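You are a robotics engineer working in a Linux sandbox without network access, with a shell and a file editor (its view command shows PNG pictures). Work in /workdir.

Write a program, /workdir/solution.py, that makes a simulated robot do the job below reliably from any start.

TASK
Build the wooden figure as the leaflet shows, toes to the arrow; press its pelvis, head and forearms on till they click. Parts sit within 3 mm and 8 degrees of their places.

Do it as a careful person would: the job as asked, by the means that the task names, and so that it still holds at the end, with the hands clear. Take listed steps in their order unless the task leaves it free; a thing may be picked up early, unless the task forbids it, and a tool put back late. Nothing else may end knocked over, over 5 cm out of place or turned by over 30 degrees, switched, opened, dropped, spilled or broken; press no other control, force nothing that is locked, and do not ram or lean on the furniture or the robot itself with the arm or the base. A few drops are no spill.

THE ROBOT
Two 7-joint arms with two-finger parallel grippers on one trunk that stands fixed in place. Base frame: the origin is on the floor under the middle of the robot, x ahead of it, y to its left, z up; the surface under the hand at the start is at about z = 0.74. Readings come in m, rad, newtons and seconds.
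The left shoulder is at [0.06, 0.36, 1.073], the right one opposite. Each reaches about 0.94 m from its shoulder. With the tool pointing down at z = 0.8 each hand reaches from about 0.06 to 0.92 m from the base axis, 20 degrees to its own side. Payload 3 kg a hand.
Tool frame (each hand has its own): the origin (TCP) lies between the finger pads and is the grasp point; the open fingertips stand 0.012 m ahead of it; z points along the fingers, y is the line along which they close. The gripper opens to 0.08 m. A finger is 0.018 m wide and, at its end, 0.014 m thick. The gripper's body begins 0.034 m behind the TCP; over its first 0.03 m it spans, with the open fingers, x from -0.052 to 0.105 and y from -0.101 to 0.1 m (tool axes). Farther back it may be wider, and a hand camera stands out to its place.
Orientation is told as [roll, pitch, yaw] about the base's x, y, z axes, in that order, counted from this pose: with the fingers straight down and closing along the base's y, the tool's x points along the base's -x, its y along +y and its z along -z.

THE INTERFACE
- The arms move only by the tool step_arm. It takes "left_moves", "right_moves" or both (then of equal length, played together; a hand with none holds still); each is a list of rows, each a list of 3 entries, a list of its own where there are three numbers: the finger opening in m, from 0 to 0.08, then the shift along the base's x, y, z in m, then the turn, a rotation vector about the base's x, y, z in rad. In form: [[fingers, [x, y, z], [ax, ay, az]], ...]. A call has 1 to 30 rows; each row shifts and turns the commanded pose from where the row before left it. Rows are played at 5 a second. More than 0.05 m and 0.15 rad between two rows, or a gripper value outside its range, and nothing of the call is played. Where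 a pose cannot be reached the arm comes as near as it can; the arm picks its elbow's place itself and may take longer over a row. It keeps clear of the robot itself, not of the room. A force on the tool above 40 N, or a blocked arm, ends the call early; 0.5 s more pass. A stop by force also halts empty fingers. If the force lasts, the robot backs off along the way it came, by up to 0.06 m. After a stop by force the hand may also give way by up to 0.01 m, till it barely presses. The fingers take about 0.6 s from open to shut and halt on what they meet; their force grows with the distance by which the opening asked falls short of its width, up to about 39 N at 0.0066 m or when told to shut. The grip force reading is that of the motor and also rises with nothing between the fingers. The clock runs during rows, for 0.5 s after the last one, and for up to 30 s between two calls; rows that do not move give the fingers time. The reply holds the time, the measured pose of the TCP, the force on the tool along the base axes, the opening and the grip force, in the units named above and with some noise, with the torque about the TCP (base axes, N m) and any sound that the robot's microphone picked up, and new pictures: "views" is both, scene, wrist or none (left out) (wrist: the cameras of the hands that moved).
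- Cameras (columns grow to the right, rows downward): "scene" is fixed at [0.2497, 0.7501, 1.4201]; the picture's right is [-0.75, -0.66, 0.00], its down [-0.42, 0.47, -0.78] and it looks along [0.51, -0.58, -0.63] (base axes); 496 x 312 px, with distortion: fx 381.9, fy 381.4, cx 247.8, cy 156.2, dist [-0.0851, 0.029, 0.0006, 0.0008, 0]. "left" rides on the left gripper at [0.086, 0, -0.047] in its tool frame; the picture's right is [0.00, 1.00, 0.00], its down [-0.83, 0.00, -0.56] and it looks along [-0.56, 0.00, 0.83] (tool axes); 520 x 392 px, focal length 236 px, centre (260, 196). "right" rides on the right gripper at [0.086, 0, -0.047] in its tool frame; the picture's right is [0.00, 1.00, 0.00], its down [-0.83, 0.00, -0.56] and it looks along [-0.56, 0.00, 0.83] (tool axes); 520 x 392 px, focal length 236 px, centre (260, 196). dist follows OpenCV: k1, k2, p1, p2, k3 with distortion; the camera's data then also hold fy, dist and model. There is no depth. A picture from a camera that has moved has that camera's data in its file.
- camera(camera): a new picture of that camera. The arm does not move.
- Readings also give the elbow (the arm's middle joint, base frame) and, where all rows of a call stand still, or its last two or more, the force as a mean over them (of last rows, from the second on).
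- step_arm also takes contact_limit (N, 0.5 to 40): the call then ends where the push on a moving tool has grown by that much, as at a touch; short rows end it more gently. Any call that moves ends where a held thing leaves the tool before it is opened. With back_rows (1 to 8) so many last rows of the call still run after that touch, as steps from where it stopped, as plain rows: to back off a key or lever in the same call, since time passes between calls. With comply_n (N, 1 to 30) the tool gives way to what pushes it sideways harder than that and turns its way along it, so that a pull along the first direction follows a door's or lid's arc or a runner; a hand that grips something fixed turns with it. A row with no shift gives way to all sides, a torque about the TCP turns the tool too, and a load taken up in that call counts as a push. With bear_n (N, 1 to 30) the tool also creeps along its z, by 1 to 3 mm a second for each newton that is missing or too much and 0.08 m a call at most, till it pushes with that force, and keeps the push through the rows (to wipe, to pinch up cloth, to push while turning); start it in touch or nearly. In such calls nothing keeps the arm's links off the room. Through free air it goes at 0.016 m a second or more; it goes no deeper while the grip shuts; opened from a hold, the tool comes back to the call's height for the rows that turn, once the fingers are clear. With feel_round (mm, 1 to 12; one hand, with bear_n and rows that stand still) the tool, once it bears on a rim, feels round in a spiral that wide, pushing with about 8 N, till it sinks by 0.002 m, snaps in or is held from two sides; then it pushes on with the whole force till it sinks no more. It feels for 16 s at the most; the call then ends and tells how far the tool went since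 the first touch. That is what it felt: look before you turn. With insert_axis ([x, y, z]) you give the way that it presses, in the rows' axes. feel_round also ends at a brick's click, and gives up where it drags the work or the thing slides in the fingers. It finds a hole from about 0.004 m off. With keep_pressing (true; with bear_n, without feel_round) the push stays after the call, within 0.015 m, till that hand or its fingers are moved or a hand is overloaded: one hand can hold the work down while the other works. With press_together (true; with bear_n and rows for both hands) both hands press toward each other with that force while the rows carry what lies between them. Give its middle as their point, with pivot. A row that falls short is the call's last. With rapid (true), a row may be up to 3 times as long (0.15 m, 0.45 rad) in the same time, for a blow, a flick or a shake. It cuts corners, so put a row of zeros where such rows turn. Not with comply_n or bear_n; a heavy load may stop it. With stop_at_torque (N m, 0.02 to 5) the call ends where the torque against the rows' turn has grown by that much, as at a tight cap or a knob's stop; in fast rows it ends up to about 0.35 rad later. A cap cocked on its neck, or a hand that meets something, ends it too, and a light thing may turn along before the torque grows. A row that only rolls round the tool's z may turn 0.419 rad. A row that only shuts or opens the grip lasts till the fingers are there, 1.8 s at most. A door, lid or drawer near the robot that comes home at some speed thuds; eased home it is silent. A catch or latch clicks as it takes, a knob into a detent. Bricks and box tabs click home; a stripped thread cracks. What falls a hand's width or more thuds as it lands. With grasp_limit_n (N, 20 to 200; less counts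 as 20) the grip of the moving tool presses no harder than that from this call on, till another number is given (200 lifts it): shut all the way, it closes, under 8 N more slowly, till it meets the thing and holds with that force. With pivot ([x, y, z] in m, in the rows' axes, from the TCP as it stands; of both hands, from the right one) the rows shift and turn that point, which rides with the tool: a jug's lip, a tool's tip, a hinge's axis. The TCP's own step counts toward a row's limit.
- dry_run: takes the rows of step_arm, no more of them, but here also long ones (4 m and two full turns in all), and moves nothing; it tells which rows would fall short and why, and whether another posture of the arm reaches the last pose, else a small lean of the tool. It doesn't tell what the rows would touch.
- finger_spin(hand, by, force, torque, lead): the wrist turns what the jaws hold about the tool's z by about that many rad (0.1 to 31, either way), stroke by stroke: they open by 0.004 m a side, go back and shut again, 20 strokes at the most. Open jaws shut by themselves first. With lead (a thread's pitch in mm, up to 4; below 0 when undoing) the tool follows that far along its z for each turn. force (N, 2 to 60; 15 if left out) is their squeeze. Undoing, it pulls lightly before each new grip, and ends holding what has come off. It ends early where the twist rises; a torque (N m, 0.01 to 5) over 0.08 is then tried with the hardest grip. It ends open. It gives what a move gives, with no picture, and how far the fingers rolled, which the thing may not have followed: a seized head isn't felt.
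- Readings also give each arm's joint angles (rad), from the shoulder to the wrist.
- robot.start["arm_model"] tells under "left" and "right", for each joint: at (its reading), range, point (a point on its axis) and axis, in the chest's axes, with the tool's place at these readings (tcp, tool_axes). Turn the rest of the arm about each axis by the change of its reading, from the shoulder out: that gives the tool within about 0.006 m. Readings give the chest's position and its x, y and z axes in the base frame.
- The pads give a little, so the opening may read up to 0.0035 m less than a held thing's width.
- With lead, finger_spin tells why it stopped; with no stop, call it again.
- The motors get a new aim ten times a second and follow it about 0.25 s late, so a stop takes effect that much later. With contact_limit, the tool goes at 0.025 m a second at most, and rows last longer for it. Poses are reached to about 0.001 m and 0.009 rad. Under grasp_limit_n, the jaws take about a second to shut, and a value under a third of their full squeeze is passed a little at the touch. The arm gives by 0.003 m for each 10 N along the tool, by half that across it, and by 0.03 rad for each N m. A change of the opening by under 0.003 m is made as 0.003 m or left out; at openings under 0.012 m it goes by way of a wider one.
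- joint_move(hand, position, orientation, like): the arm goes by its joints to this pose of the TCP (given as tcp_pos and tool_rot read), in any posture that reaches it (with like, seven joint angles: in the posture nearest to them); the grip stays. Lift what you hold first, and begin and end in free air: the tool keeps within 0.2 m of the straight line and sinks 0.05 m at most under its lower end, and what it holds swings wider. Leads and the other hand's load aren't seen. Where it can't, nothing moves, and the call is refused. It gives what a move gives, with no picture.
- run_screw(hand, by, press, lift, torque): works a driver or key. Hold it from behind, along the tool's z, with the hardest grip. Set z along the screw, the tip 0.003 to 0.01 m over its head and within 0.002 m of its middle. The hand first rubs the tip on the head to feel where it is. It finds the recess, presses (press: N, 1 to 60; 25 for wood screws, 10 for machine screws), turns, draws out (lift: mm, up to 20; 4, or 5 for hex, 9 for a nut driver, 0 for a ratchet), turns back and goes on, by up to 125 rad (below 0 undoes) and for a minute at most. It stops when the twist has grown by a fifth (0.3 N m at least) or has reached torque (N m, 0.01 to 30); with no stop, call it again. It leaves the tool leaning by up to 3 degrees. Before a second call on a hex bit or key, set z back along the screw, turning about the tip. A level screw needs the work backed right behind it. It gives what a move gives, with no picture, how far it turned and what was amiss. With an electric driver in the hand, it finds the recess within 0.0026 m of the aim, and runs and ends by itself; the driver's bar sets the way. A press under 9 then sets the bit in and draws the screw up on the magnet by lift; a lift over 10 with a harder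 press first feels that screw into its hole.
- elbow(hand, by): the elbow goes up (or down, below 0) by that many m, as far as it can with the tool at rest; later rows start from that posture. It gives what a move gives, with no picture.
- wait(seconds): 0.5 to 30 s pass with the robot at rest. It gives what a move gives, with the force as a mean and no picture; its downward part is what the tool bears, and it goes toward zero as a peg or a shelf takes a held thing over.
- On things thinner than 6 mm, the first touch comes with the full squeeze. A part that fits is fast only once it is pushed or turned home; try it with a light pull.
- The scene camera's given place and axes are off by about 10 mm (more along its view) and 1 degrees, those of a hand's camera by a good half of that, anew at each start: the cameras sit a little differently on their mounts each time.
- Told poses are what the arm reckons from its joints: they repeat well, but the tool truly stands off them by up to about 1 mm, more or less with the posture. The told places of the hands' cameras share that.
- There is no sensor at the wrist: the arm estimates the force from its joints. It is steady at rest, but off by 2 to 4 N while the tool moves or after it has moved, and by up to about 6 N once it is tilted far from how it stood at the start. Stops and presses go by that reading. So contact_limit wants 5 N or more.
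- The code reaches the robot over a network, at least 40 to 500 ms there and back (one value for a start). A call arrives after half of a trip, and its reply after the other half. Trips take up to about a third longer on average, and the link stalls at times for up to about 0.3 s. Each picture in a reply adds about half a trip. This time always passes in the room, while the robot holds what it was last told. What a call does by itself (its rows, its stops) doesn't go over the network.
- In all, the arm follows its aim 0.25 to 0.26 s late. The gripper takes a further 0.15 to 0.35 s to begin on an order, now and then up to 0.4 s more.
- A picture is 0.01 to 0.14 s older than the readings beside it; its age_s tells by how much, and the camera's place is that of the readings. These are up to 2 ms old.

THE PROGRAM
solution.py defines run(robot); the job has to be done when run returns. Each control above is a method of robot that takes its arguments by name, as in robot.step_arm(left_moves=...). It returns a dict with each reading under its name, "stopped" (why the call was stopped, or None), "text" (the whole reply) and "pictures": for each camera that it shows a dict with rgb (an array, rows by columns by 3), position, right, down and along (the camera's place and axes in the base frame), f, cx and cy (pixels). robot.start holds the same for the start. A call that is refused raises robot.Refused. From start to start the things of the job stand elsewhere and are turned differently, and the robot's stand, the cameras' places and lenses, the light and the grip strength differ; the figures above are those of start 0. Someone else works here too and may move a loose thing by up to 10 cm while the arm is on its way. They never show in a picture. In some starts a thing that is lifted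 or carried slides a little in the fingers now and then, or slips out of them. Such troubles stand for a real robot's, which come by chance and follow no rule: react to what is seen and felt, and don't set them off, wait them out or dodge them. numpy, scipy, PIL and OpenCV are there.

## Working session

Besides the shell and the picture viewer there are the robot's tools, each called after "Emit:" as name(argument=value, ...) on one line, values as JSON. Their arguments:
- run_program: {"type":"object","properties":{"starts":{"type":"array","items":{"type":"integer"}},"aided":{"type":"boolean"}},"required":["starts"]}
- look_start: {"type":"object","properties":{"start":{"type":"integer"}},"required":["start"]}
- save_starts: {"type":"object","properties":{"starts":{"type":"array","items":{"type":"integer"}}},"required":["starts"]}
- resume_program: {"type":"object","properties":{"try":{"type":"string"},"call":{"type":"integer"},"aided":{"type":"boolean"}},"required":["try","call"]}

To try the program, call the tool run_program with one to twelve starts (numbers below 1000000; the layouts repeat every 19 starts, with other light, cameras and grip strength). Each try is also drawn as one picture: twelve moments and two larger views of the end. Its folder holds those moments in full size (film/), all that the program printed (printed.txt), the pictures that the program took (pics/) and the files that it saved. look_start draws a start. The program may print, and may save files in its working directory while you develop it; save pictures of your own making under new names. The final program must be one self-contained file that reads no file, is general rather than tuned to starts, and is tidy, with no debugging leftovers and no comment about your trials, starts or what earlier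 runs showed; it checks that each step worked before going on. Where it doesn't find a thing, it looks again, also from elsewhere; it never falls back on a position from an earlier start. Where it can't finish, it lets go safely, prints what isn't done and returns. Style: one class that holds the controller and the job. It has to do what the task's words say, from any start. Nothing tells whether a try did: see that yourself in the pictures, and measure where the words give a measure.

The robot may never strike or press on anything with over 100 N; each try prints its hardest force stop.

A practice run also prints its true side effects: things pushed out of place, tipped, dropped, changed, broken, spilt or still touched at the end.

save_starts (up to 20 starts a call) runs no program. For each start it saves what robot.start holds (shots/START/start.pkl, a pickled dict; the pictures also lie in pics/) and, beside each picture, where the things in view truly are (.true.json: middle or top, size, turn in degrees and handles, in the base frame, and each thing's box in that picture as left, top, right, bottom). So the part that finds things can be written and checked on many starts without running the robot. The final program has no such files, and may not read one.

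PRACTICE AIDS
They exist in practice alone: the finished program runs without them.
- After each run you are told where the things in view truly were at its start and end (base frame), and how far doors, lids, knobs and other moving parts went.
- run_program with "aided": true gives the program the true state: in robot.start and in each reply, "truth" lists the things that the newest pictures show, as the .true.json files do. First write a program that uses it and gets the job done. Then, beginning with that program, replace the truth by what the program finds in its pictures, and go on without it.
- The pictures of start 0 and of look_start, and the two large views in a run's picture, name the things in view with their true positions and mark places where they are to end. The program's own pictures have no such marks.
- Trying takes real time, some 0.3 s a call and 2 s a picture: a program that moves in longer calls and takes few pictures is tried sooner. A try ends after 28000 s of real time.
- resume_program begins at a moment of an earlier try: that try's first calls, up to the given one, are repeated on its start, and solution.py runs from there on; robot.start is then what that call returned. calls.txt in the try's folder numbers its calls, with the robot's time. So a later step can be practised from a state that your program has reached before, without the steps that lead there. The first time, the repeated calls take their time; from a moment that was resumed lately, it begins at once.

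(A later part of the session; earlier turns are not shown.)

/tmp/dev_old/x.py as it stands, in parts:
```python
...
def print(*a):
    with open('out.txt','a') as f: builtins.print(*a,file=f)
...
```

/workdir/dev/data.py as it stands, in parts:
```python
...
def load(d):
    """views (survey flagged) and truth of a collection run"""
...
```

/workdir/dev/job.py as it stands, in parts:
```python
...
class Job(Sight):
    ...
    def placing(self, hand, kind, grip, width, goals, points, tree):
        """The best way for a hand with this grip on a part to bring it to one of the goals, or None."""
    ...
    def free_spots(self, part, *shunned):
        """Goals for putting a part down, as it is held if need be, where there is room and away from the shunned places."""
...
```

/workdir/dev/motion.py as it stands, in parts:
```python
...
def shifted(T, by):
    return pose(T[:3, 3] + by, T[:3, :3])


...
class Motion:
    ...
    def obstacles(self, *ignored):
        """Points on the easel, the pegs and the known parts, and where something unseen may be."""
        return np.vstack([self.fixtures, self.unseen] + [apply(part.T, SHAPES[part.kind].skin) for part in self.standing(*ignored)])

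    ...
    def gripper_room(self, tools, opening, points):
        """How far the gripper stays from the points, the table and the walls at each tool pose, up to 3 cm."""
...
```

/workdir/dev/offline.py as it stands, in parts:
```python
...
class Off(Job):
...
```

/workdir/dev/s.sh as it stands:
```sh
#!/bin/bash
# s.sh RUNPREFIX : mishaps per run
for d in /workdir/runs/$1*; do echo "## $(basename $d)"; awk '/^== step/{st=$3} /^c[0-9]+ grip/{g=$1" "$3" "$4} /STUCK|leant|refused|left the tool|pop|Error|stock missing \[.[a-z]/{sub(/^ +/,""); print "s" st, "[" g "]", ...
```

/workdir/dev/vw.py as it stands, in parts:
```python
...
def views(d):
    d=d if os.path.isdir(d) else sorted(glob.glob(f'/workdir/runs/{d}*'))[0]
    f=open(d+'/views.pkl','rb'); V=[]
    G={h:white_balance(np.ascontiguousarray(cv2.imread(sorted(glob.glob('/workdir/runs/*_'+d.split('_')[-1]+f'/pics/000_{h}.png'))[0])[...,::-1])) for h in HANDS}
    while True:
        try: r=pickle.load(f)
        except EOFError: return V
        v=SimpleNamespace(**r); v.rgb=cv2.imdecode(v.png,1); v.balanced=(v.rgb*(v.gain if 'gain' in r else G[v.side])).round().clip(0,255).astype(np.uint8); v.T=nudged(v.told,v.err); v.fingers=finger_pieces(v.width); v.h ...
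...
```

Emit:
run_program(starts=[74,76,77,78,79,80], aided=true)

```text
start 74: the program ran to its end; ended at 1152 s after 463 calls; force stops 0; side effects: none; picture: runs/027_start74/film.png
truly, at the start (base frame, m): figure base middle [0.563, -0.082, 0.832], turned -117.0 degrees; figure foot middle [0.785, -0.003, 0.747], turned 180.0 degrees; figure shin middle [0.492, 0.08, 0.769], turned 90.0 degrees; knee ball middle [0.758, 0.285, 0.747], turned -110.0 degrees; figure thigh middle [0.72, 0.331, 0.769], turned -169.0 degrees; figure foot middle [0.772, 0.096, 0.747], turned -174.0 degrees; figure shin middle [0.539, 0.328, 0.769], turned 119.0 degrees; knee ball middle [0.477, 0.151, 0.747], turned -142.0 degrees; figure thigh middle [0.537, 0.164, 0.777], turned 176.0 degrees; waist ball middle [0.721, -0.095, 0.748], turned -151.0 degrees; figure chest middle [0.682, -0.492, 0.77], turned -170.0 degrees; figure neck middle [0.755, -0.326, 0.754], turned -106.0 degrees; upper arm middle [0.698, -0.021, 0.77], turned 21.0 degrees; upper arm middle [0.94, -0.361, 0.77], turned 34.0 degrees; figure pelvis middle [0.531, -0.252, 0.753], turned 66.0 degrees; figure head middle [0.836, -0.159, 0.753], turned 147.0 degrees
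truly, at the end (base frame, m): figure base middle [0.604, -0.001, 0.832], turned -91.0 degrees; figure foot middle [0.592, 0.013, 0.769], turned -91.0 degrees; figure shin middle [0.604, -0.015, 0.806], turned 85.0 degrees; knee ball middle [0.604, -0.015, 0.842], turned 160.0 degrees; figure thigh middle [0.604, 0.013, 0.878], turned 175.0 degrees; figure foot middle [0.592, -0.014, 0.769], turned -90.0 degrees; figure shin middle [0.604, 0.013, 0.806], turned 138.0 degrees; knee ball middle [0.604, 0.014, 0.842], turned -159.0 degrees; figure thigh middle [0.604, -0.015, 0.878], turned -178.0 degrees; waist ball middle [0.721, -0.095, 0.748], turned -151.0 degrees; figure neck middle [0.755, -0.326, 0.754], turned -106.0 degrees; upper arm middle [0.483, -0.122, 0.77], turned 77.0 degrees; upper arm middle [0.94, -0.361, 0.77], turned 34.0 degrees; figure pelvis middle [0.732, 0.247, 0.75], turned 13.0 degrees; figure head middle [0.836, -0.159, 0.753], turned 147.0 degrees; peg board middle [0.604, 0.181, 0.749], turned -97.0 degrees
Not done: turn the left foot to the arrow (not begun).
Not done: turn the right foot to the arrow (not begun).
Not done: put the pelvis on (the pelvis can't be brought to its place in this grip).
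Not 
done 463 190 1151.4

start 76: the program ran to its end; ended at 1187 s after 508 calls; force stops 0; side effects: none; picture: runs/027_start76/film.png
truly, at the start (base frame, m): figure base middle [0.881, 0.034, 0.832], turned -132.0 degrees; figure foot middle [0.578, 0.256, 0.747], turned -45.0 degrees; figure shin middle [0.674, 0.22, 0.769], turned -12.0 degrees; knee ball middle [0.665, 0.416, 0.747], turned -174.0 degrees; figure thigh middle [0.743, 0.311, 0.777], turned -125.0 degrees; figure foot middle [0.611, 0.089, 0.747], turned -109.0 degrees; figure shin middle [0.706, 0.111, 0.769], turned 148.0 degrees; knee ball middle [0.621, 0.188, 0.747], turned 153.0 degrees; figure thigh middle [0.677, 0.172, 0.769], turned 14.0 degrees; waist ball middle [0.818, 0.184, 0.748], turned -92.0 degrees; figure chest middle [0.565, -0.15, 0.77], turned 105.0 degrees; figure neck middle [0.532, -0.368, 0.746], turned 135.0 degrees; upper arm middle [0.715, 0.067, 0.77], turned 77.0 degrees; upper arm middle [0.754, -0.165, 0.778], turned 93.0 degrees; figure pelvis middle [0.556, -0.045, 0.75], turned 45.0 degrees; figure head middle [0.639, -0.383, 0.753], turned -5.0 degrees
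truly, at the end (base frame, m): figure base middle [0.603, 0.002, 0.832], turned -90.0 degrees; figure foot middle [0.59, -0.012, 0.769], turned -90.0 degrees; figure shin middle [0.603, 0.015, 0.806], turned 2.0 degrees; knee ball middle [0.603, 0.015, 0.842], turned -172.0 degrees; figure thigh middle [0.603, 0.015, 0.878], turned -151.0 degrees; figure foot middle [0.59, 0.015, 0.769], turned -89.0 degrees; figure shin middle [0.602, -0.012, 0.806], turned 155.0 degrees; knee ball middle [0.602, -0.013, 0.842], turned 151.0 degrees; figure thigh middle [0.603, -0.012, 0.878], turned 3.0 degrees; waist ball middle [0.603, 0.001, 0.948], turned -99.0 degrees; figure chest middle [0.603, 0.002, 0.986], turned 91.0 degrees; figure neck middle [0.603, 0.002, 1.014], turned -136.0 degrees; upper arm middle [0.602, 0.061, 1.022], turned 10.0 degrees; upper arm middle [0.603, -0.058, 1.022], turned 56.0 degrees; figure pelvis middle [0.603, 0.002, 0.971], turned 90.0 degrees; figure head middle [0.602, 0.002, 1.041], turned 128.0 degrees
The figure is built.
done 508 201 1186.8

start 77: the program ran to its end; ended at 1428 s after 611 calls; force stops 0; side effects: none; picture: runs/027_start77/film.png
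truly, at the start (base frame, m): figure base middle [0.707, -0.007, 0.832], turned 35.0 degrees; figure foot middle [0.653, 0.289, 0.747], turned 134.0 degrees; figure shin middle [0.577, 0.423, 0.769], turned -162.0 degrees; knee ball middle [0.545, 0.099, 0.747], turned 70.0 degrees; figure thigh middle [0.661, 0.219, 0.769], turned -121.0 degrees; figure foot middle [0.525, 0.405, 0.747], turned 173.0 degrees; figure shin middle [0.602, 0.267, 0.769], turned -85.0 degrees; knee ball middle [0.754, 0.299, 0.755], turned 138.0 degrees; figure thigh middle [0.874, 0.119, 0.75], turned -167.0 degrees; waist ball middle [0.576, -0.41, 0.748], turned -165.0 degrees; figure chest middle [0.586, -0.248, 0.77], turned -169.0 degrees; figure neck middle [0.765, -0.376, 0.754], turned -69.0 degrees; upper arm middle [0.547, 0.041, 0.77], turned 152.0 degrees; upper arm middle [0.614, -0.133, 0.77], turned 143.0 degrees; figure pelvis middle [0.885, -0.051, 0.75], turned 87.0 degrees; figure head middle [0.562, -0.056, 0.753], turned -140.0 degrees
truly, at the end (base frame, m): figure base middle [0.665, -0.001, 0.832], turned -89.0 degrees; figure foot middle [0.653, -0.015, 0.769], turned -86.0 degrees; figure shin middle [0.664, 0.013, 0.806], turned 158.0 degrees; knee ball middle [0.665, -0.015, 0.842], turned -15.0 degrees; figure thigh middle [0.665, 0.013, 0.878], turned -123.0 degrees; figure foot middle [0.652, 0.013, 0.769], turned -90.0 degrees; figure shin middle [0.665, -0.015, 0.806], turned -167.0 degrees; knee ball middle [0.664, 0.013, 0.842], turned 115.0 degrees; figure thigh middle [0.665, -0.015, 0.878], turned 17.0 degrees; waist ball middle [0.665, -0.001, 0.948], turned -83.0 degrees; figure chest middle [0.665, -0.001, 0.986], turned 96.0 degrees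; figure neck middle [0.665, -0.001, 1.014], turned -21.0 degrees; upper arm middle [0.659, 0.058, 1.022], turned 162.0 degrees; upper arm middle [0.671, -0.06, 1.022], turned 150.0 degrees; figure pelvis middle [0.665, -0.001, 0.971], turned 91.0 degrees; figure head middle [0.665, -0.001, 1.041], turned -88.0 degrees
The figure is built.
done 600 237 1428.0

start 78: the program ran to its end; ended at 1185 s after 534 calls; force stops 0; side effects: none; picture: runs/027_start78/film.png
truly, at the start (base frame, m): figure base middle [0.724, 0.042, 0.832], turned -73.0 degrees; figure foot middle [0.465, 0.161, 0.747], turned -71.0 degrees; figure shin middle [0.431, 0.292, 0.769], turned -86.0 degrees; knee ball middle [0.62, 0.229, 0.747], turned -52.0 degrees; figure thigh middle [0.385, 0.186, 0.769], turned 80.0 degrees; figure foot middle [0.367, 0.23, 0.747], turned 86.0 degrees; figure shin middle [0.497, 0.318, 0.777], turned -86.0 degrees; knee ball middle [0.564, 0.064, 0.747], turned 93.0 degrees; figure thigh middle [0.439, 0.355, 0.769], turned 172.0 degrees; waist ball middle [0.447, -0.007, 0.748], turned -94.0 degrees; figure chest middle [0.684, -0.207, 0.77], turned -45.0 degrees; figure neck middle [0.428, -0.068, 0.746], turned 115.0 degrees; upper arm middle [0.464, 0.095, 0.77], turned 158.0 degrees; upper arm middle [0.345, 0.09, 0.77], turned -114.0 degrees; figure pelvis middle [0.662, -0.354, 0.753], turned -125.0 degrees; figure head middle [0.541, -0.099, 0.754], turned 30.0 degrees
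truly, at the end (base frame, m): figure base middle [0.636, 0.0, 0.832], turned -90.0 degrees; figure foot middle [0.624, 0.013, 0.769], turned -86.0 degrees; figure shin middle [0.636, -0.014, 0.806], turned -140.0 degrees; knee ball middle [0.636, 0.014, 0.842], turned -29.0 degrees; figure thigh middle [0.636, -0.014, 0.878], turned 76.0 degrees; figure foot middle [0.624, -0.014, 0.769], turned -88.0 degrees; figure shin middle [0.637, 0.014, 0.806], turned -86.0 degrees; knee ball middle [0.636, -0.014, 0.842], turned 82.0 degrees; figure thigh middle [0.637, 0.014, 0.878], turned 170.0 degrees; waist ball middle [0.637, 0.0, 0.948], turned -95.0 degrees; figure chest middle [0.636, 0.0, 0.986], turned 90.0 degrees; figure neck middle [0.636, -0.001, 1.014], turned 52.0 degrees; upper arm middle [0.636, -0.06, 1.022], turned 19.0 degrees; upper arm middle [0.637, 0.059, 1.022], turned -92.0 degrees; figure pelvis middle [0.636, 0.0, 0.971], turned 90.0 degrees; figure head middle [0.636, 0.0, 1.041], turned 48.0 degrees
The figure is built.
done 527 212 1184.7

start 79: the program ran to its end; ended at 1399 s after 558 calls; force stops 0; side effects: none; picture: runs/027_start79/film.png
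truly, at the start (base frame, m): figure base middle [0.535, 0.093, 0.832], turned 96.0 degrees; figure foot middle [0.385, 0.021, 0.747], turned 13.0 degrees; figure shin middle [0.602, 0.299, 0.777], turned -13.0 degrees; knee ball middle [0.366, 0.199, 0.747], turned -178.0 degrees; figure thigh middle [0.389, 0.094, 0.769], turned -68.0 degrees; figure foot middle [0.552, 0.523, 0.747], turned 137.0 degrees; figure shin middle [0.41, 0.17, 0.769], turned 70.0 degrees; knee ball middle [0.547, 0.218, 0.747], turned -18.0 degrees; figure thigh middle [0.448, 0.26, 0.769], turned 89.0 degrees; waist ball middle [0.336, -0.177, 0.748], turned -86.0 degrees; figure chest middle [0.748, -0.175, 0.77], turned -74.0 degrees; figure neck middle [0.67, -0.069, 0.746], turned 109.0 degrees; upper arm middle [0.306, 0.104, 0.77], turned 124.0 degrees; upper arm middle [0.39, -0.04, 0.77], turned 105.0 degrees; figure pelvis middle [0.571, -0.038, 0.75], turned -106.0 degrees; figure head middle [0.653, -0.377, 0.753], turned -104.0 degrees
truly, at the end (base frame, m): figure base middle [0.596, -0.002, 0.832], turned -90.0 degrees; figure foot middle [0.584, -0.016, 0.769], turned -89.0 degrees; figure shin middle [0.596, 0.012, 0.806], turned -32.0 degrees; knee ball middle [0.596, -0.016, 0.842], turned -159.0 degrees; figure thigh middle [0.596, -0.016, 0.878], turned -38.0 degrees; figure foot middle [0.583, 0.012, 0.769], turned -92.0 degrees; figure shin middle [0.596, -0.016, 0.806], turned 128.0 degrees; knee ball middle [0.596, 0.012, 0.842], turned -58.0 degrees; figure thigh middle [0.596, 0.012, 0.878], turned 137.0 degrees; waist ball middle [0.596, -0.002, 0.948], turned -74.0 degrees; figure chest middle [0.596, -0.002, 0.986], turned -89.0 degrees; figure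 neck middle [0.596, -0.002, 1.014], turned 136.0 degrees; upper arm middle [0.596, -0.061, 1.022], turned 14.0 degrees; upper arm middle [0.595, 0.058, 1.022], turned -148.0 degrees; figure pelvis middle [0.596, -0.002, 0.971], turned 91.0 degrees; figure head middle [0.596, -0.002, 1.041], turned 127.0 degrees
The figure is built.
done 558 230 1398.5

start 80: the program ran to its end; ended at 1172 s after 526 calls; force stops 0; side effects: none; picture: runs/027_start80/film.png
truly, at the start (base frame, m): figure base middle [0.733, -0.073, 0.832], turned -157.0 degrees; figure foot middle [0.641, 0.233, 0.747], turned 23.0 degrees; figure shin middle [0.636, 0.34, 0.769], turned -13.0 degrees; knee ball middle [0.647, 0.134, 0.747], turned -93.0 degrees; figure thigh middle [0.583, 0.173, 0.769], turned -46.0 degrees; figure foot middle [0.576, 0.346, 0.747], turned -115.0 degrees; figure shin middle [0.614, 0.002, 0.769], turned 44.0 degrees; knee ball middle [0.543, -0.036, 0.747], turned -171.0 degrees; figure thigh middle [0.597, 0.048, 0.769], turned 88.0 degrees; waist ball middle [0.715, 0.065, 0.748], turned 159.0 degrees; figure chest middle [0.922, -0.382, 0.77], turned 3.0 degrees; figure neck middle [0.544, -0.379, 0.746], turned -78.0 degrees; upper arm middle [0.731, -0.482, 0.77], turned 78.0 degrees; upper arm middle [0.887, -0.301, 0.77], turned 82.0 degrees; figure pelvis middle [0.883, 0.016, 0.75], turned 152.0 degrees; figure head middle [0.85, -0.335, 0.754], turned 140.0 degrees
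truly, at the end (base frame, m): figure base middle [0.634, -0.001, 0.832], turned -91.0 degrees; figure foot middle [0.621, -0.015, 0.769], turned -92.0 degrees; figure shin middle [0.634, 0.012, 0.806], turned -40.0 degrees; knee ball middle [0.634, 0.012, 0.842], turned -60.0 degrees; figure thigh middle [0.634, -0.015, 0.878], turned -172.0 degrees; figure foot middle [0.622, 0.013, 0.769], turned -93.0 degrees; figure shin middle [0.634, -0.015, 0.806], turned 86.0 degrees; knee ball middle [0.634, -0.015, 0.842], turned -144.0 degrees; figure thigh middle [0.634, 0.012, 0.878], turned 124.0 degrees; waist ball middle [0.634, -0.001, 0.948], turned 153.0 degrees; figure chest middle [0.634, -0.002, 0.986], turned 90.0 degrees; figure neck middle [0.634, -0.001, 1.014], turned -14.0 degrees; upper arm middle [0.634, -0.061, 1.022], turned 142.0 degrees; upper arm middle [0.634, 0.058, 1.022], turned 47.0 degrees; figure pelvis middle [0.634, -0.001, 0.971], turned 89.0 degrees; figure head middle [0.635, -0.002, 1.041], turned 50.0 degrees
The figure is built.
done 498 200 1172.2
```

```bash
cd /workdir/dev; ./s.sh 027 200 22
```

```text
## 027_start74
1 s2 [c48 foot left] the fingers didn't close on the foot @ grip
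1 s2 [c57 foot left] the foot is not where it was @ lose
1 s4 [c133 foot left] c143 joint_move lim=None stopped : the held thing left the tool; the commanded pose is now the ['heard: thud'] l F[-2.4 0.2 -0.5] p[ 700.2 267.4 1150. ]
1 s4 [c133 foot left] the arm was stopped on its way @ route
1 s9 [c269 knee right] the knee lies otherwise than it seemed @ grip
1 s9 [c289 knee right] the knee has slid too far in the fingers @ check_grip
1 s14 [c377 pelvis right] the pelvis doesn't go on its pin @ thread
13 s14 [c377 pelvis right] the pelvis can't be brought to its place in this grip @ way_to
## 027_start76
1 s15 [c303 pelvis left] no click was heard @ fasten
1 s15 [c314 pelvis right] no click was heard @ fasten
1 s15 [c327 pelvis left] no click was heard @ fasten
## 027_start77
1 s1 [c48 pelvis right] c56 step_arm lim=None row 6 : the held thing left the tool; the commanded pose is now the me [] r F[1. 2.8 2. ] p[838.6 -50.3 802.8]
1 s1 [c48 pelvis right] the hand was stopped on its way @ look
2 s3 [c124 foot left] the left foot can't be reached @ nudge
3 s5 [c185 foot left] the right foot can't be reached @ nudge
2 s12 [c342 thigh right] the left foot can't be reached @ nudge
1 s14 [c400 pelvis left]  it found no way there; nothing moved from [0.27, 0.39, 0.06, 2.38, -0.08, 0.38, -2.7] like [0.83, 0.29, 0.03, 2.22, -2.25, 1.26, -0.49]
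10 s23 [c536 forearm right]  it found no way there; nothing moved from [-0.05, 0.56, 0.09, 2.04, 2.07, 0.43, 0.61] like [0.37, 0.1, 0.04, 1.89, -0.36, 0.59, -2.58]
1 s27 [c556 forearm right] the left foot can't be reached @ nudge
## 027_start78
1 s1 [c34 base left] the base is not where it was @ lose
7 s19 [c405 head right]  it found no way there; nothing moved from [0.66, 0.26, 0.08, 2.56, -0.07, 0.32, -0.39] like [2.1, 0.7, -1.44, 2.14, -1.92, 0.52, -3.49]
## 027_start79
1 s2 [c63 foot left] the base is not where it was @ lose
## 027_start80
22 s14 [c277 pelvis right]  it found no way there; nothing moved from [0.34, 1.3, 0.02, 0.81, 0.74, 0.67, 1.9] like [0.49, 0.53, -0.04, 1.48, 0.4, 0.64, -0.36]
1 s19 [c377 head right]  it found no way there; nothing moved from [0.0, 1.03, -0.0, 1.19, 0.29, 0.77, -1.04] like [0.04, 0.54, 0.08, 1.43, 1.0, 1.83, 1.01]
5 s22 [c414 upper arm]  it found no way there; nothing moved from [-0.05, 1.19, 0.06, 0.93, 0.74, 0.88, 1.53] like [0.17, 0.26, 0.04, 1.57, -0.44, 1.02, -2.22]
```

```bash
cd /workdir/dev; awk '/^== step 14/{f=1} f' ../runs/027_start74/out.txt | cut -c1-190 | head -80
```

```text
== step 14 put the pelvis on c377 t959.4 real615
c377 grip pelvis right at[ 472.3 -226.8  756.2] tilt0 w52+16 cost0.8
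   v154 see pelvis d[ 0.8  0.4 -0.1] sh0.90/372 err[ 0.1 -0.3  2. ] tilt91/92 yaw66/66
   v155 grip pelvis d[-0.1 -0.4  0.3] a[-0.8 -1.1  0.5] sh0.99/168 err[0.3 0.4 0.9] tilt92/92 yaw66/66
   v156 grip pelvis d[ 1.5 -0.2  0.3] a[ 0.  -0.1 -0.1] sh0.96/146 err[0.1 0.9 1.9] tilt0/0 yaw89/89
   v157 grip pelvis d[-0.7  0.2  0.1] a[-3.1  0.3  3.1] sh0.88/140 err[-2.5  0.4  3.6] tilt3/4 yaw86/89
   v157 carrier base d[0.7 0.6 2.5] a[ 0.  -0.1  0.4] sh0.99/138 err[0.6 0.8 1.1] tilt0/0 yaw-90/-91
   v158 carrier base d[-0.  -0.1  0.1] a[-0.   0.  -0.1] sh0.97/35 err[0.6 0.7 1.2] tilt0/0 yaw-91/-91
   v158 c392 over seat [-0.1  0.  20.1] pin16 F[-0.8  1.7 -0.2]
   c393 step_arm lim=9 row 8 :  changed by as much as was asked; the commanded pose now lies  [] r F[-2.   0.8  1.5] p[603.6  -0.8 940.2]
   v159 c394 over seat [-0.  -0.7 17.2] pin16 F[-0.8  1.   0.8]
   v160 grip pelvis d[-0.7 -0.  -0.1] a[-0.1 -1.3  5.7] sh0.76/152 err[-2.2  0.1  9.6] tilt9/9 yaw87/89
   v161 grip pelvis d[-0.6 -0.1 -0.1] a[ 1.6 -1.   0.6] sh0.88/169 err[-1.2  0.2  9.6] tilt10/9 yaw89/90
   v162 grip pelvis d[-0.3  0.1 -0. ] a[ 1.4 -0.3  0.3] sh0.76/154 err[-1.   0.9  8.6] tilt1/2 yaw91/89
   v162 carrier base d[ 0.2  0.  -0.2] a[ 0.  -0.  -0.3] sh0.97/37 err[0.8 0.7 1. ] tilt0/0 yaw-91/-91
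   c399 step_arm lim=9 row 4 :  changed by as much as was asked; the commanded pose now lies  [] r F[-1.3  1.6  1.5] p[604.2  -0.  948.6]
   v162 c399 over seat [-0.7 -0.3 24. ] pin16 F[-1.3  1.6  1.5]
   c400 step_arm lim=9 row 6 :  changed by as much as was asked; the commanded pose now lies  [] r F[-1.1  1.3  1.8] p[604.2  -0.4 948.5]
   v163 grip pelvis d[-1.8 -0.2 -0.2] a[ 6.5 -0.1  0.9] sh0.78/148 err[0.2 0.8 6.5] tilt1/3 yaw96/89
   v163 c401 over seat [-0.3 -0.6 22.1] pin16 F[-1.2  1.2  1.3]
   v164 grip pelvis d[-1.3 -0.2 -0.1] a[ 0.5 -0.6  0.4] sh0.95/173 err[ 0.9 -0.8  5.8] tilt12/9 yaw97/89
   v165 grip pelvis d[-0.9 -0.1 -0. ] a[-4.2 -0.1 -0.9] sh0.82/170 err[0.5 0.2 4.7] tilt12/9 yaw93/90
   v166 grip pelvis d[-0.1 -0.3  0.1] a[4.2 0.1 0.9] sh0.87/160 err[1.2 0.5 5. ] tilt1/4 yaw93/85
   v166 carrier base d[ 0.1 -0.1  0.1] a[-0.   0.   0.4] sh1.00/35 err[0.9 0.7 1.2] tilt0/0 yaw-90/-91
   v166 c406 over seat [-0.2 -0.4 20. ] pin16 F[-1.4  2.3  3.9]
   c407 step_arm lim=9 row 6 :  changed by as much as was asked; the commanded pose now lies  [] r F[-1.4  0.9  1.7] p[603.8  -0.8 948.8]
   v167 c408 over seat [-0.3 -0.4 19.8] pin16 F[-1.3  1.1  0.7]
   v169 grip pelvis d[-0.5 -0.   0.1] a[-3.5  0.2 -0.9] sh0.87/173 err[ 1.2 -0.6  3.8] tilt12/9 yaw94/89
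   v170 grip pelvis d[0.5 0.1 0.2] a[ 2.6 -0.   0.7] sh0.86/162 err[1.1 0.8 4.7] tilt1/5 yaw92/84
   v170 carrier base d[-0.1  0.2 -0.1] a[ 0.  -0.  -0.2] sh0.97/37 err[0.8 0.8 1.1] tilt0/0 yaw-91/-91
   v170 c413 over seat [-0.2  0.  19.8] pin16 F[-0.8  1.2  2.5]
   c414 step_arm lim=9 row 7 :  changed by as much as was asked; the commanded pose now lies  [] r F[-0.9  0.3  1.5] p[603.8  -0.8 948.6]
   v171 c415 over seat [-0.1  0.  19.6] pin16 F[-1.   0.6  0.6]
   v173 grip pelvis d[-0.3  0.   0.1] a[-3.5 -0.  -0.8] sh0.87/173 err[ 0.3 -0.6  4.1] tilt12/9 yaw92/89
   v174 grip pelvis d[0.1 0.  0.1] a[3.2 0.2 0.6] sh0.84/164 err[ 0.4 -0.   3.5] tilt0/4 yaw92/86
   v174 carrier base d[-0.2 -0.2  0.2] a[-0.   0.   0.1] sh1.00/39 err[0.6 0.6 1.3] tilt0/0 yaw-91/-91
   v174 c420 over seat [ 1.4 -0.8 19.2] pin16 F[-0.3  1.5 -0.4]
   c421 step_arm lim=9 row 7 :  changed by as much as was asked; the commanded pose now lies  [] r F[-0.5  1.5  0.6] p[602.6  -2.1 948.6]
   v175 c422 over seat [ 1.3 -0.7 18.8] pin16 F[-0.4  1.4 -0.1]
   v177 grip pelvis d[-0.1  0.2  0.1] a[-2.6  0.  -0.5] sh0.75/166 err[ 1.6 -0.3  3.4] tilt12/9 yaw94/89
   v178 grip pelvis d[0.1 0.2 0.1] a[1.7 0.2 0.2] sh0.84/164 err[0.8 0.4 3.8] tilt0/5 yaw91/84
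   v178 carrier base d[ 0.1  0.2 -0.1] a[0.  0.  0.1] sh0.92/37 err[0.7 0.8 1.2] tilt0/0 yaw-90/-91
   v178 c427 over seat [-1.8 -0.5 19.4] pin16 F[-0.8  1.8  0.2]
   c428 step_arm lim=9 row 7 :  changed by as much as was asked; the commanded pose now lies  [] r F[-0.5  1.7  1.5] p[602.8   1.5 948.8]
   v179 c429 over seat [-1.6 -0.5 18.9] pin16 F[-0.3  1.6  1. ]
   v181 grip pelvis d[ 0.1 -0.   0.1] a[-1.1 -0.  -0.1] sh0.84/167 err[ 1.6 -0.6  3.7] tilt13/9 yaw95/89
   v182 grip pelvis d[ 0.1 -0.   0.1] a[1.3 0.2 0.1] sh0.83/167 err[ 1.7 -0.2  3.9] tilt0/5 yaw91/84
   v182 carrier base d[ 0.1 -0.   0. ] a[ 0.  -0.  -0.1] sh0.98/41 err[0.8 0.8 1.2] tilt0/0 yaw-91/-91
   v182 c434 over seat [-0.7  1.1 19.1] pin16 F[-0.5  0.6  0.6]
   c435 step_arm lim=9 row 6 :  changed by as much as was asked; the commanded pose now lies  [] r F[-1.   0.2  1.1] p[604.1   0.1 948.9]
   v183 c436 over seat [-0.3  1.1 18.8] pin16 F[-0.8  0.1  0.8]
   v185 grip pelvis d[-0.   0.1  0.1] a[-2.6  0.4 -0.7] sh0.85/167 err[1.7 0.  3.2] tilt12/9 yaw92/89
   v186 grip pelvis d[ 0.3 -0.   0.1] a[1.5 0.3 0.2] sh0.86/168 err[1.  0.7 3.6] tilt0/4 yaw91/86
   v186 carrier base d[-0.1 -0.  -0.1] a[0.  0.  0.1] sh1.00/39 err[0.7 0.7 1.2] tilt0/0 yaw-91/-91
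   v186 c441 over seat [-0.8 -2.  19. ] pin16 F[0.3 2.6 0. ]
   c442 step_arm lim=9 row 7 :  changed by as much as was asked; the commanded pose now lies  [] r F[-0.5  1.7  0.8] p[600.8   0.3 948.6]
   v187 c443 over seat [-0.4 -2.  18.3] pin16 F[-0.4  1.8  0.1]
   v188 grip pelvis d[-0.  -0.1  0.1] a[-1.4  0.2 -0.4] sh0.85/162 err[ 1.5 -0.2  2.6] tilt11/9 yaw93/89
   v189 grip pelvis d[-0.2  0.3  0.2] a[-4.8  0.9 -1.1] sh0.82/165 err[0.  0.3 3.7] tilt10/9 yaw88/89
!! STUCK the pelvis doesn't go on its pin @ thread
   c448 step_arm lim=20 None [] r F[-1.6  2.8  0.4] p[603.4  -1.7 971.1]
!! STUCK the pelvis can't be brought to its place in this grip @ way_to
!! STUCK the pelvis can't be brought to its place in this grip @ way_to
!! STUCK the pelvis can't be brought to its place in this grip @ way_to
!! STUCK the pelvis can't be brought to its place in this grip @ way_to
!! STUCK the pelvis can't be brought to its place in this grip @ way_to
!! STUCK the pelvis can't be brought to its place in this grip @ way_to
!! STUCK the pelvis can't be brought to its place in this grip @ way_to
!! STUCK the pelvis can't be brought to its place in this grip @ way_to
!! STUCK the pelvis can't be brought to its place in this grip @ way_to
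!! STUCK the pelvis can't be brought to its place in this grip @ way_to
!! STUCK the pelvis can't be brought to its place in this grip @ way_to
!! STUCK the pelvis can't be brought to its place in this grip @ way_to
!! STUCK the pelvis can't be brought to its place in this grip @ way_to
   c461 step_arm lim=8 row 3 :  changed by as much as was asked; the commanded pose now lies  [] r F[-0.3  1.5 -0.7] p[603.1  -1.2 948.5]
   c463 step_arm lim=15 None [] r F[-1.   1.7 -0.9] p[602.9  -2.  971.3]
```

```bash
cd /workdir/dev; cat vw.py vm.py; cat > /tmp/d1.py <<'E'
import sys; sys.path.insert(0,'/workdir/dev')
from rnd import *
from vw import views
R='027_start74'
sc=pickle.load(open(f'/workdir/runs/{R}/scene.pkl','rb')); o=Off(sc,True); st=pickle.load(open(f'/workdir/runs/{R}/state14.pkl','rb'))
for k in('parts','base','seats','site','base_home','unseen'): setattr(o,k,st[k])
V=views(R); p=[q for q in o.parts if q.kind=='pelvis'][0]
for i in (155,156,157,163,170,189): print(i,V[i].held[1][:3].ravel()*np.tile([1,1,1,1000],3))
p.grip=V[189].held[1]; p.width=.052; o.held['right']=p
S=o.free_spots(p); print(len(S),len(o.unseen))
pts=o.obstacles()
for g in S[::6]:
    final=g.T@inv(p.grip); print(g.T[:3,3],round(g.cost,1),final[:3,2],[(1000*o.gripper_room([shifted(final,h*Z)],.06,pts)[0]).round(1) for h in g.heights+[.035]], o.placing('right','pelvis',p.grip,p.width,[g],pts,cKDTree(pts)) is not None)
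E
python3 /tmp/d1.py
```

```text
"""usage: vw.py RUN 'indices' [size] : crops of logged views with overlays and net maps"""
from data import *
from show import sheet
from net import segment
def views(d):
    d=d if os.path.isdir(d) else sorted(glob.glob(f'/workdir/runs/{d}*'))[0]
    f=open(d+'/views.pkl','rb'); V=[]
    G={h:white_balance(np.ascontiguousarray(cv2.imread(sorted(glob.glob('/workdir/runs/*_'+d.split('_')[-1]+f'/pics/000_{h}.png'))[0])[...,::-1])) for h in HANDS}
    while True:
        try: r=pickle.load(f)
        except EOFError: return V
        v=SimpleNamespace(**r); v.rgb=cv2.imdecode(v.png,1); v.balanced=(v.rgb*(v.gain if 'gain' in r else G[v.side])).round().clip(0,255).astype(np.uint8); v.T=nudged(v.told,v.err); v.fingers=finger_pieces(v.width); v.hand=[(v.fingers,v.tool)]; V.append(v)
def ready(V):
    """as the program had them"""
    for v in V:
        v.rgb=v.balanced; v.maps=segment(v.rgb)
        if v.held: v.hand=v.hand[:1]+[(SHAPES[v.held[0]].pieces,v.tool@v.held[1])]
        v.clear=clear_mask(v)
    return V
def allbodies(v): return v.bodies+([(v.held[0],v.tool@v.held[1])] if v.held else [])
def mapimg(m): return np.dstack([m[STEEL]//2+m[DISC]//2,m[WOOD]-np.minimum(m[WOOD],m[HOLE])//1+0*m[0],np.maximum(m[HOLE],m[STEEL])])
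if __name__=='__main__':
    V=views(sys.argv[1]); ims=[]; r=int(sys.argv[3]) if len(sys.argv)>3 else 80; maps=len(sys.argv)>4
    for i in eval(sys.argv[2]):
        v=V[i]; c=project(v,apply(v.tool,[0,0,0.012]))[0] if r<196 else np.array([260,196])
        x0,y0=np.clip(c-r,0,np.maximum([520-2*r,392-2*r],0)).astype(int); box=(x0,y0,x0+2*r,y0+2*r); sc=400/(2*r)
        im=np.ascontiguousarray(overlay(v,allbodies(v),sc,box)); cv2.putText(im,str(i),(3,15),0,0.5,(0,0,255),1); ims.append(im)
        if maps: ims.append(cv2.resize(mapimg(segment(v.balanced))[y0:y0+2*r,x0:x0+2*r],None,fx=sc,fy=sc))
    sheet(ims,4,'/workdir/v/a.png')
"""usage: vm.py 'RUN:idx[:radius]' ... : crops + net maps from several runs"""
from vw import *
ims=[]; C={}
for a in sys.argv[1:]:
    r,i,*k=a.split(':'); V=C.setdefault(r,None) or views(r); C[r]=V; v=V[int(i)]; r=int(k[0]) if k else 130
    c=project(v,apply(v.tool,[0,0,0.012]))[0] if r<196 else np.array([260,196])
    if len(k)>1: c=np.array([int(k[1]),int(k[2])])
    x0,y0=np.clip(c-r,0,np.maximum([520-2*r,392-2*r],0)).astype(int); sc=400/(2*r)
    im=np.ascontiguousarray(overlay(v,allbodies(v),sc,(x0,y0,x0+2*r,y0+2*r))); cv2.putText(im,a[-12:],(3,15),0,0.5,(0,0,255),1); ims.append(im)
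    if not os.environ.get('NOMAP'): ims.append(cv2.resize(mapimg(segment(v.balanced))[y0:y0+2*r,x0:x0+2*r],None,fx=sc,fy=sc))
sheet(ims,4,'/workdir/v/a.png')
155 [  0.01   0.03   1.   -14.36  -1.     0.     0.01  -0.51  -0.    -1.     0.03  -0.59]
156 [  0.01   0.04   1.   -12.85  -1.     0.     0.01  -0.72  -0.    -1.     0.04  -0.31]
157 [  0.06   0.03   1.   -13.53  -1.    -0.05   0.06  -1.32   0.05  -1.     0.03  -0.14]
163 [  0.2    0.1    0.98 -16.96  -0.97   0.15   0.18  -3.45  -0.13  -0.98   0.13  -1.92]
170 [  0.21   0.12   0.97 -19.41  -0.97   0.15   0.19  -4.27  -0.13  -0.98   0.14  -1.92]
189 [  0.17   0.1    0.98 -21.37  -0.99   0.     0.17  -3.56   0.02  -0.99   0.1   -0.05]
91 0
[0.53 0.42 0.76] 2.1 [-0.01  0.02 -1.  ] [np.float64(5.8), np.float64(8.8), np.float64(11.8), np.float64(30.0)] False
[0.53 0.43 0.76] 2.1 [ 0.    0.02 -1.  ] [np.float64(5.8), np.float64(8.8), np.float64(11.8), np.float64(30.0)] False
[0.54 0.44 0.76] 2.1 [-0.02 -0.21  0.98] [np.float64(-192.1), np.float64(-189.1), np.float64(-186.1), np.float64(-157.1)] False
[0.61 0.39 0.76] 2.3 [-0.02  0.   -1.  ] [np.float64(5.8), np.float64(8.8), np.float64(11.8), np.float64(30.0)] False
[0.61 0.42 0.76] 2.3 [ 0.    0.02 -1.  ] [np.float64(5.8), np.float64(8.8), np.float64(11.8), np.float64(30.0)] False
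[0.63 0.42 0.76] 2.3 [-0.16 -0.14  0.98] [np.float64(-192.1), np.float64(-189.1), np.float64(-186.1), np.float64(-157.1)] False
[0.62 0.43 0.76] 16.3 [ 0.  0. -1.] [np.float64(6.5), np.float64(9.5), np.float64(12.5), np.float64(30.0)] False
[0.7  0.4  0.76] 2.5 [ 0.02 -0.   -1.  ] [np.float64(5.8), np.float64(8.8), np.float64(11.8), np.float64(30.0)] False
[0.7  0.38 0.76] 2.5 [-0.14  0.16  0.98] [np.float64(-192.1), np.float64(-189.1), np.float64(-186.1), np.float64(-157.1)] False
[0.69 0.37 0.76] 16.5 [-0. -0. -1.] [np.float64(6.5), np.float64(9.5), np.float64(12.5), np.float64(30.0)] False
[0.77 0.2  0.76] 2.5 [ 0.02  0.01 -1.  ] [np.float64(5.8), np.float64(8.8), np.float64(11.8), np.float64(30.0)] False
[0.76 0.19 0.76] 2.5 [ 0.14 -0.16  0.98] [np.float64(-192.1), np.float64(-189.1), np.float64(-186.1), np.float64(-157.1)] False
[0.65 0.45 0.76] 2.7 [-0.02  0.   -1.  ] [np.float64(5.8), np.float64(8.8), np.float64(11.8), np.float64(30.0)] False
[0.65 0.48 0.76] 2.7 [ 0.    0.02 -1.  ] [np.float64(5.8), np.float64(8.8), np.float64(11.8), np.float64(30.0)] False
[0.67 0.48 0.76] 2.7 [-0.16 -0.14  0.98] [np.float64(-192.1), np.float64(-189.1), np.float64(-186.1), np.float64(-157.1)] False
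[0.67 0.49 0.76] 16.7 [ 0.  0. -1.] [np.float64(6.5), np.float64(9.5), np.float64(12.5), np.float64(30.0)] False
```

```bash
cd /workdir/dev; export OPENBLAS_NUM_THREADS=1; NOMAP=1 python3 vm.py 027_start74:155:150:260:150 027_start74:156:150:260:150 027_start74:157:150:260:150 027_start74:158:150:260:150 027_start74:159:150:260:150 027_start74:160:150:260:150 027_start74:162:150:260:150 027_start74:170:150:260:150 && echo ok
```

```text
ok
```

View /workdir/v/a.png

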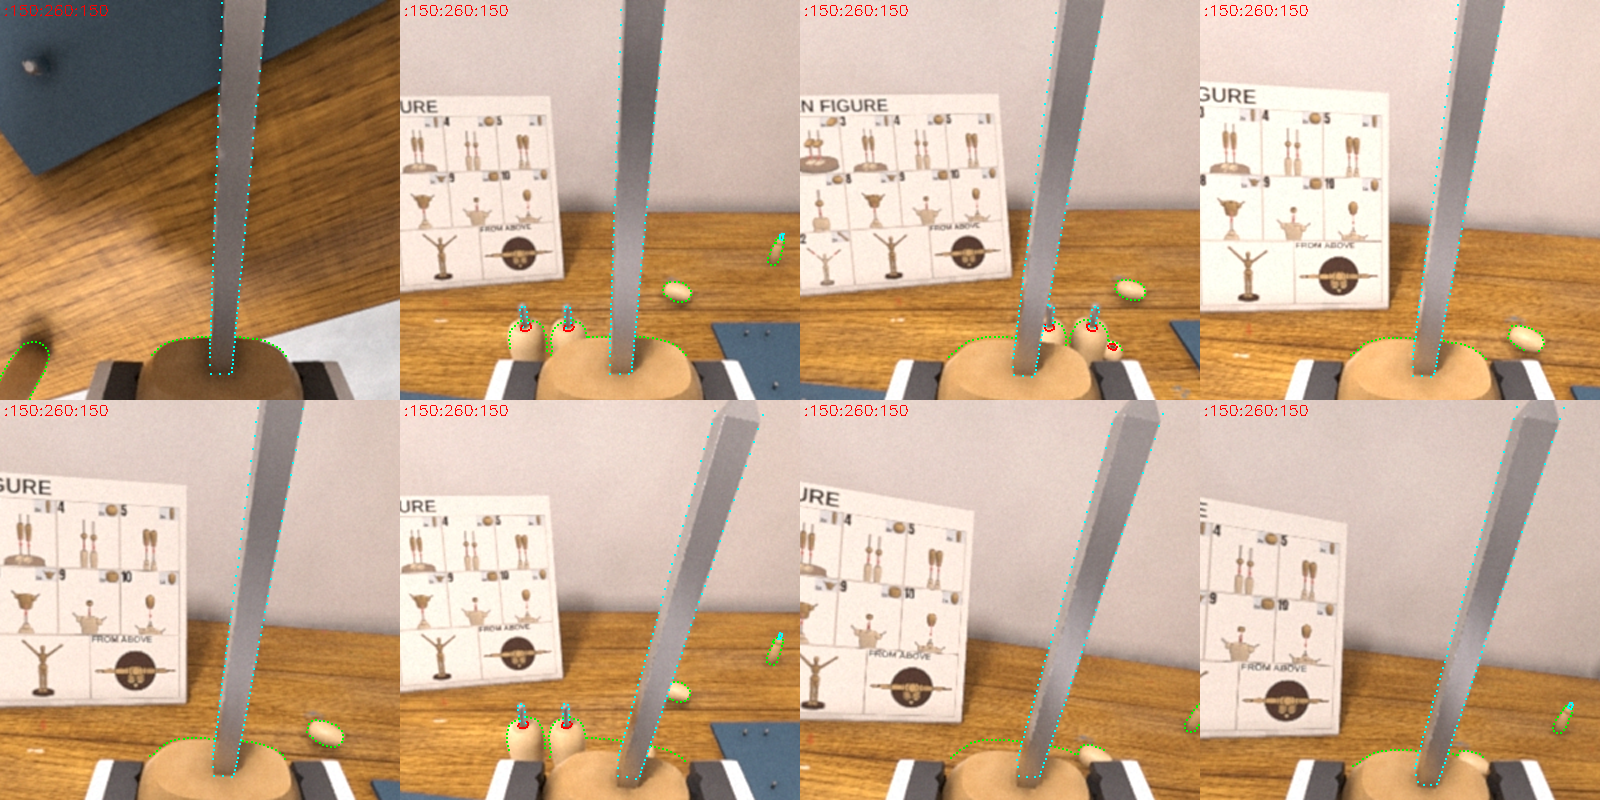

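```bash
cd /workdir/dev; cat gs.py; cat gs3.py; grep -n "def outline" -A32 vision.py | cut -c1-170
```

```text
"""gs.py RUN... : statistics of weak grip measurements"""
from vw import *
from harness import NAMES as NM
from sight import *
MID={k:(lambda c:(c.min(0)+c.max(0))/2)(np.vstack([p.corners for p in s.pieces])) for k,s in SHAPES.items()}
MID['chest']=np.array([0,0,0.030]); MID['head']=np.array([0,0,0.0205])
out=[]
for r in sys.argv[1:]:
    V=views(r)
    for i,v in enumerate(V):
        if not(v.held and i and V[i-1].held and V[i-1].held[0]==v.held[0] and v.held[0]!='base'): continue
        k,g=V[i-1].held; tr=[t for t in v.truth if NM.get(t['name'])==k]
        if not tr or v.width<0.003: continue
        err=lambda T:min(np.linalg.norm(apply(v.tool@T,MID[k])-t['centre']) for t in tr)*1000
        if err(g)>45: continue
        ready([v]); v.hand=[(finger_pieces(v.width),v.tool)]; others=[(SHAPES[a].pieces,T) for a,T in v.bodies]
        down=unit(-v.tool[2,:3]*[1,0,1]); axes=frame([0,0,0],down,Y)[:3,:3]; roll=0.03 if k=='pelvis' else 0.004
        T,share,count=fit(k,g,[v],others,[0.0002,0.0001,0.0004],[0.01,roll,roll],axes,0.003,held=True)
        res=[]
        if share<0.75:
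            shifts=[0*Z,*(0.004*np.vstack([X,-X,Z,-Z])),*np.outer([0.006,0.012,0.019,0.027],down)]
            starts=[shifted(turn(Y,p)@g,s) for s in shifts for p in(0,.25,-.25)]+[turn(a,.5)@g for a in(X,-X,Y,-Y) if k in STUBBY]
            roll=0.15 if k in STUBBY+('pelvis',) else 0.015
            res=[fit(k,s,[v],others,[0.002,0.001,0.004],[0.15,roll,roll],axes,0.005,held=True) for s in starts]
        out.append(dict(run=r,i=i,kind=k,g=g,T=T,share=share,count=count,e0=err(g),e1=err(T),res=[(*x,err(x[0])) for x in res],width=v.width,down=down))
pickle.dump(out,open('/tmp/gs.pkl','wb')); print(len(out))
"""compares ways of re-measuring weak grips (after gs.py)"""
from vw import *
from harness import NAMES as NM
from sight import *
MID={k:(lambda c:(c.min(0)+c.max(0))/2)(np.vstack([p.corners for p in s.pieces])) for k,s in SHAPES.items()}
MID['chest']=np.array([0,0,0.030]); MID['head']=np.array([0,0,0.0205])
if not os.path.exists('/tmp/weak.pkl'):
    O=[o for o in pickle.load(open('/tmp/gs.pkl','rb')) if o['res']]; W=[]; C={}
    for o in O:
        if o['run'] not in C: C={o['run']:views(o['run'])}
        V=C[o['run']]; i=o['i']
        if i+1>=len(V) or not V[i+1].held or (W and W[-1][0]['run']==o['run'] and i-W[-1][0]['i']<4 and o['share']>.5): continue
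        W.append((o,V[i]))
    pickle.dump(W,open('/tmp/weak.pkl','wb'))
W=pickle.load(open('/tmp/weak.pkl','rb'))
for o,v in W:
    ready([v]); v.hand=[(finger_pieces(v.width),v.tool)]; k,g=o['kind'],o['g']; others=[(SHAPES[a].pieces,T) for a,T in v.bodies]; down=o['down']; axes=frame([0,0,0],down,Y)[:3,:3]
    t=min((t for t in v.truth if NM.get(t['name'])==k),key=lambda t:np.linalg.norm(apply(v.tool@g,MID[k])-t['centre']))
    def err(T): W_=v.tool@T; e=1000*(apply(W_,MID[k])-t['centre']); return f"{np.hypot(*e[:2]):.1f},{e[2]:.0f},{np.degrees(np.arccos(W_[2,2].clip(-1,1)))-t['tilt']:.0f}"
    roll=0.15 if k in STUBBY+('pelvis',) else 0.015; contact=apply(inv(g),[0,0,0.003]); s=''
    shifts=[0*Z,*(0.004*np.vstack([X,-X,Z,-Z])),*np.outer([0.006,0.012,0.019,0.027],down)]
    starts=[shifted(turn(Y,p)@g,s) for s in shifts for p in(0,.25,-.25)]+[turn(a,.5)@g for a in(X,-X,Y,-Y) if k in STUBBY]
    res=[fit(k,s,[v],others,[0.0008,0.0008,0.004],[0.15,roll,roll],axes,0.005,held=True) for s in starts]
    def merit(r):
        T,share,count=r; d=(apply(T,contact)-apply(g,contact))@axes
        return share*min(count/(0.8*o['count']),1)-40*np.hypot(*d[:2])-4*abs(d[2])-0.15*np.linalg.norm(gap(g,T)[1])
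    b=max(res,key=merit); old=max(o['res'],key=lambda r:r[1]**2*r[2])
    print(f"{o['run'][-2:]}:{o['i']} {k[:5]} {o['share']:.2f} [{err(o['T'])}] old {old[1]:.2f}[{err(old[0])}] new {b[1]:.2f} m{merit(b)-o['share']:+.2f} [{err(b[0])}]",flush=True)
154:def outline(view, pieces, T, others):
155-    """Points (in the body's frame) on the visible outlines of a body, with their normals in the picture and materials."""
156-    points, normals, materials = [], [], []
157-    for piece in pieces:
158-        pixels, depth = project(view, apply(T, piece.corners))
159-        if depth.min() < 0.012:
160-            continue
161-        order = cv2.convexHull(pixels.astype(np.float32), returnPoints=False)[:, 0]
162-        order = np.append(order, order[0])
163-        edges = np.diff(pixels[order], axis=0)
164-        run = np.append(0, np.cumsum(np.linalg.norm(edges, axis=1)))
165-        count = int(np.clip(run[-1] / (1.5 if piece.material == HOLE else 3), 8, 120))
166-        places = (np.arange(count) + 0.5) * run[-1] / count
167-        which = np.searchsorted(run, places) - 1
168-        share = ((places - run[which]) / (run[which + 1] - run[which]))[:, None]
169-        points.append(piece.corners[order[which]] * (1 - share) + piece.corners[order[which + 1]] * share)
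170-        normals.append(unit(edges[which, ::-1] * [1, -1]))
171-        materials.append(np.full(count, piece.material))
172-    if not points:
173-        return np.zeros((0, 3)), np.zeros((0, 2)), np.zeros(0, int)
174-    points, normals, materials = np.vstack(points), np.vstack(normals), np.concatenate(materials)
175-    pixels = project(view, apply(T, points))[0]
176-    met, owner, _ = cast(view, np.vstack([pixels - 0.4 * normals, pixels + 1.5 * normals]),
177-                      [(pieces, T)] + view.hand + others)
178-    inside, outside = met.reshape(2, -1)
179-    keep = (inside == materials) & (owner[:len(points)] == 0) & (outside != materials) & (outside != FINGER)
180-    keep &= in_picture(view, pixels) & ~((materials == WOOD) & (outside == HOLE))
181-    return points[keep], normals[keep], materials[keep]
182-
183-
184-def find_edges(view, pixels, normals, materials, reach):
185-    """How far along each normal its material ends in the picture, and how clearly."""
186-    offsets = np.arange(-np.ceil(reach) - 2, np.ceil(reach) + 2.1, 0.5)
```

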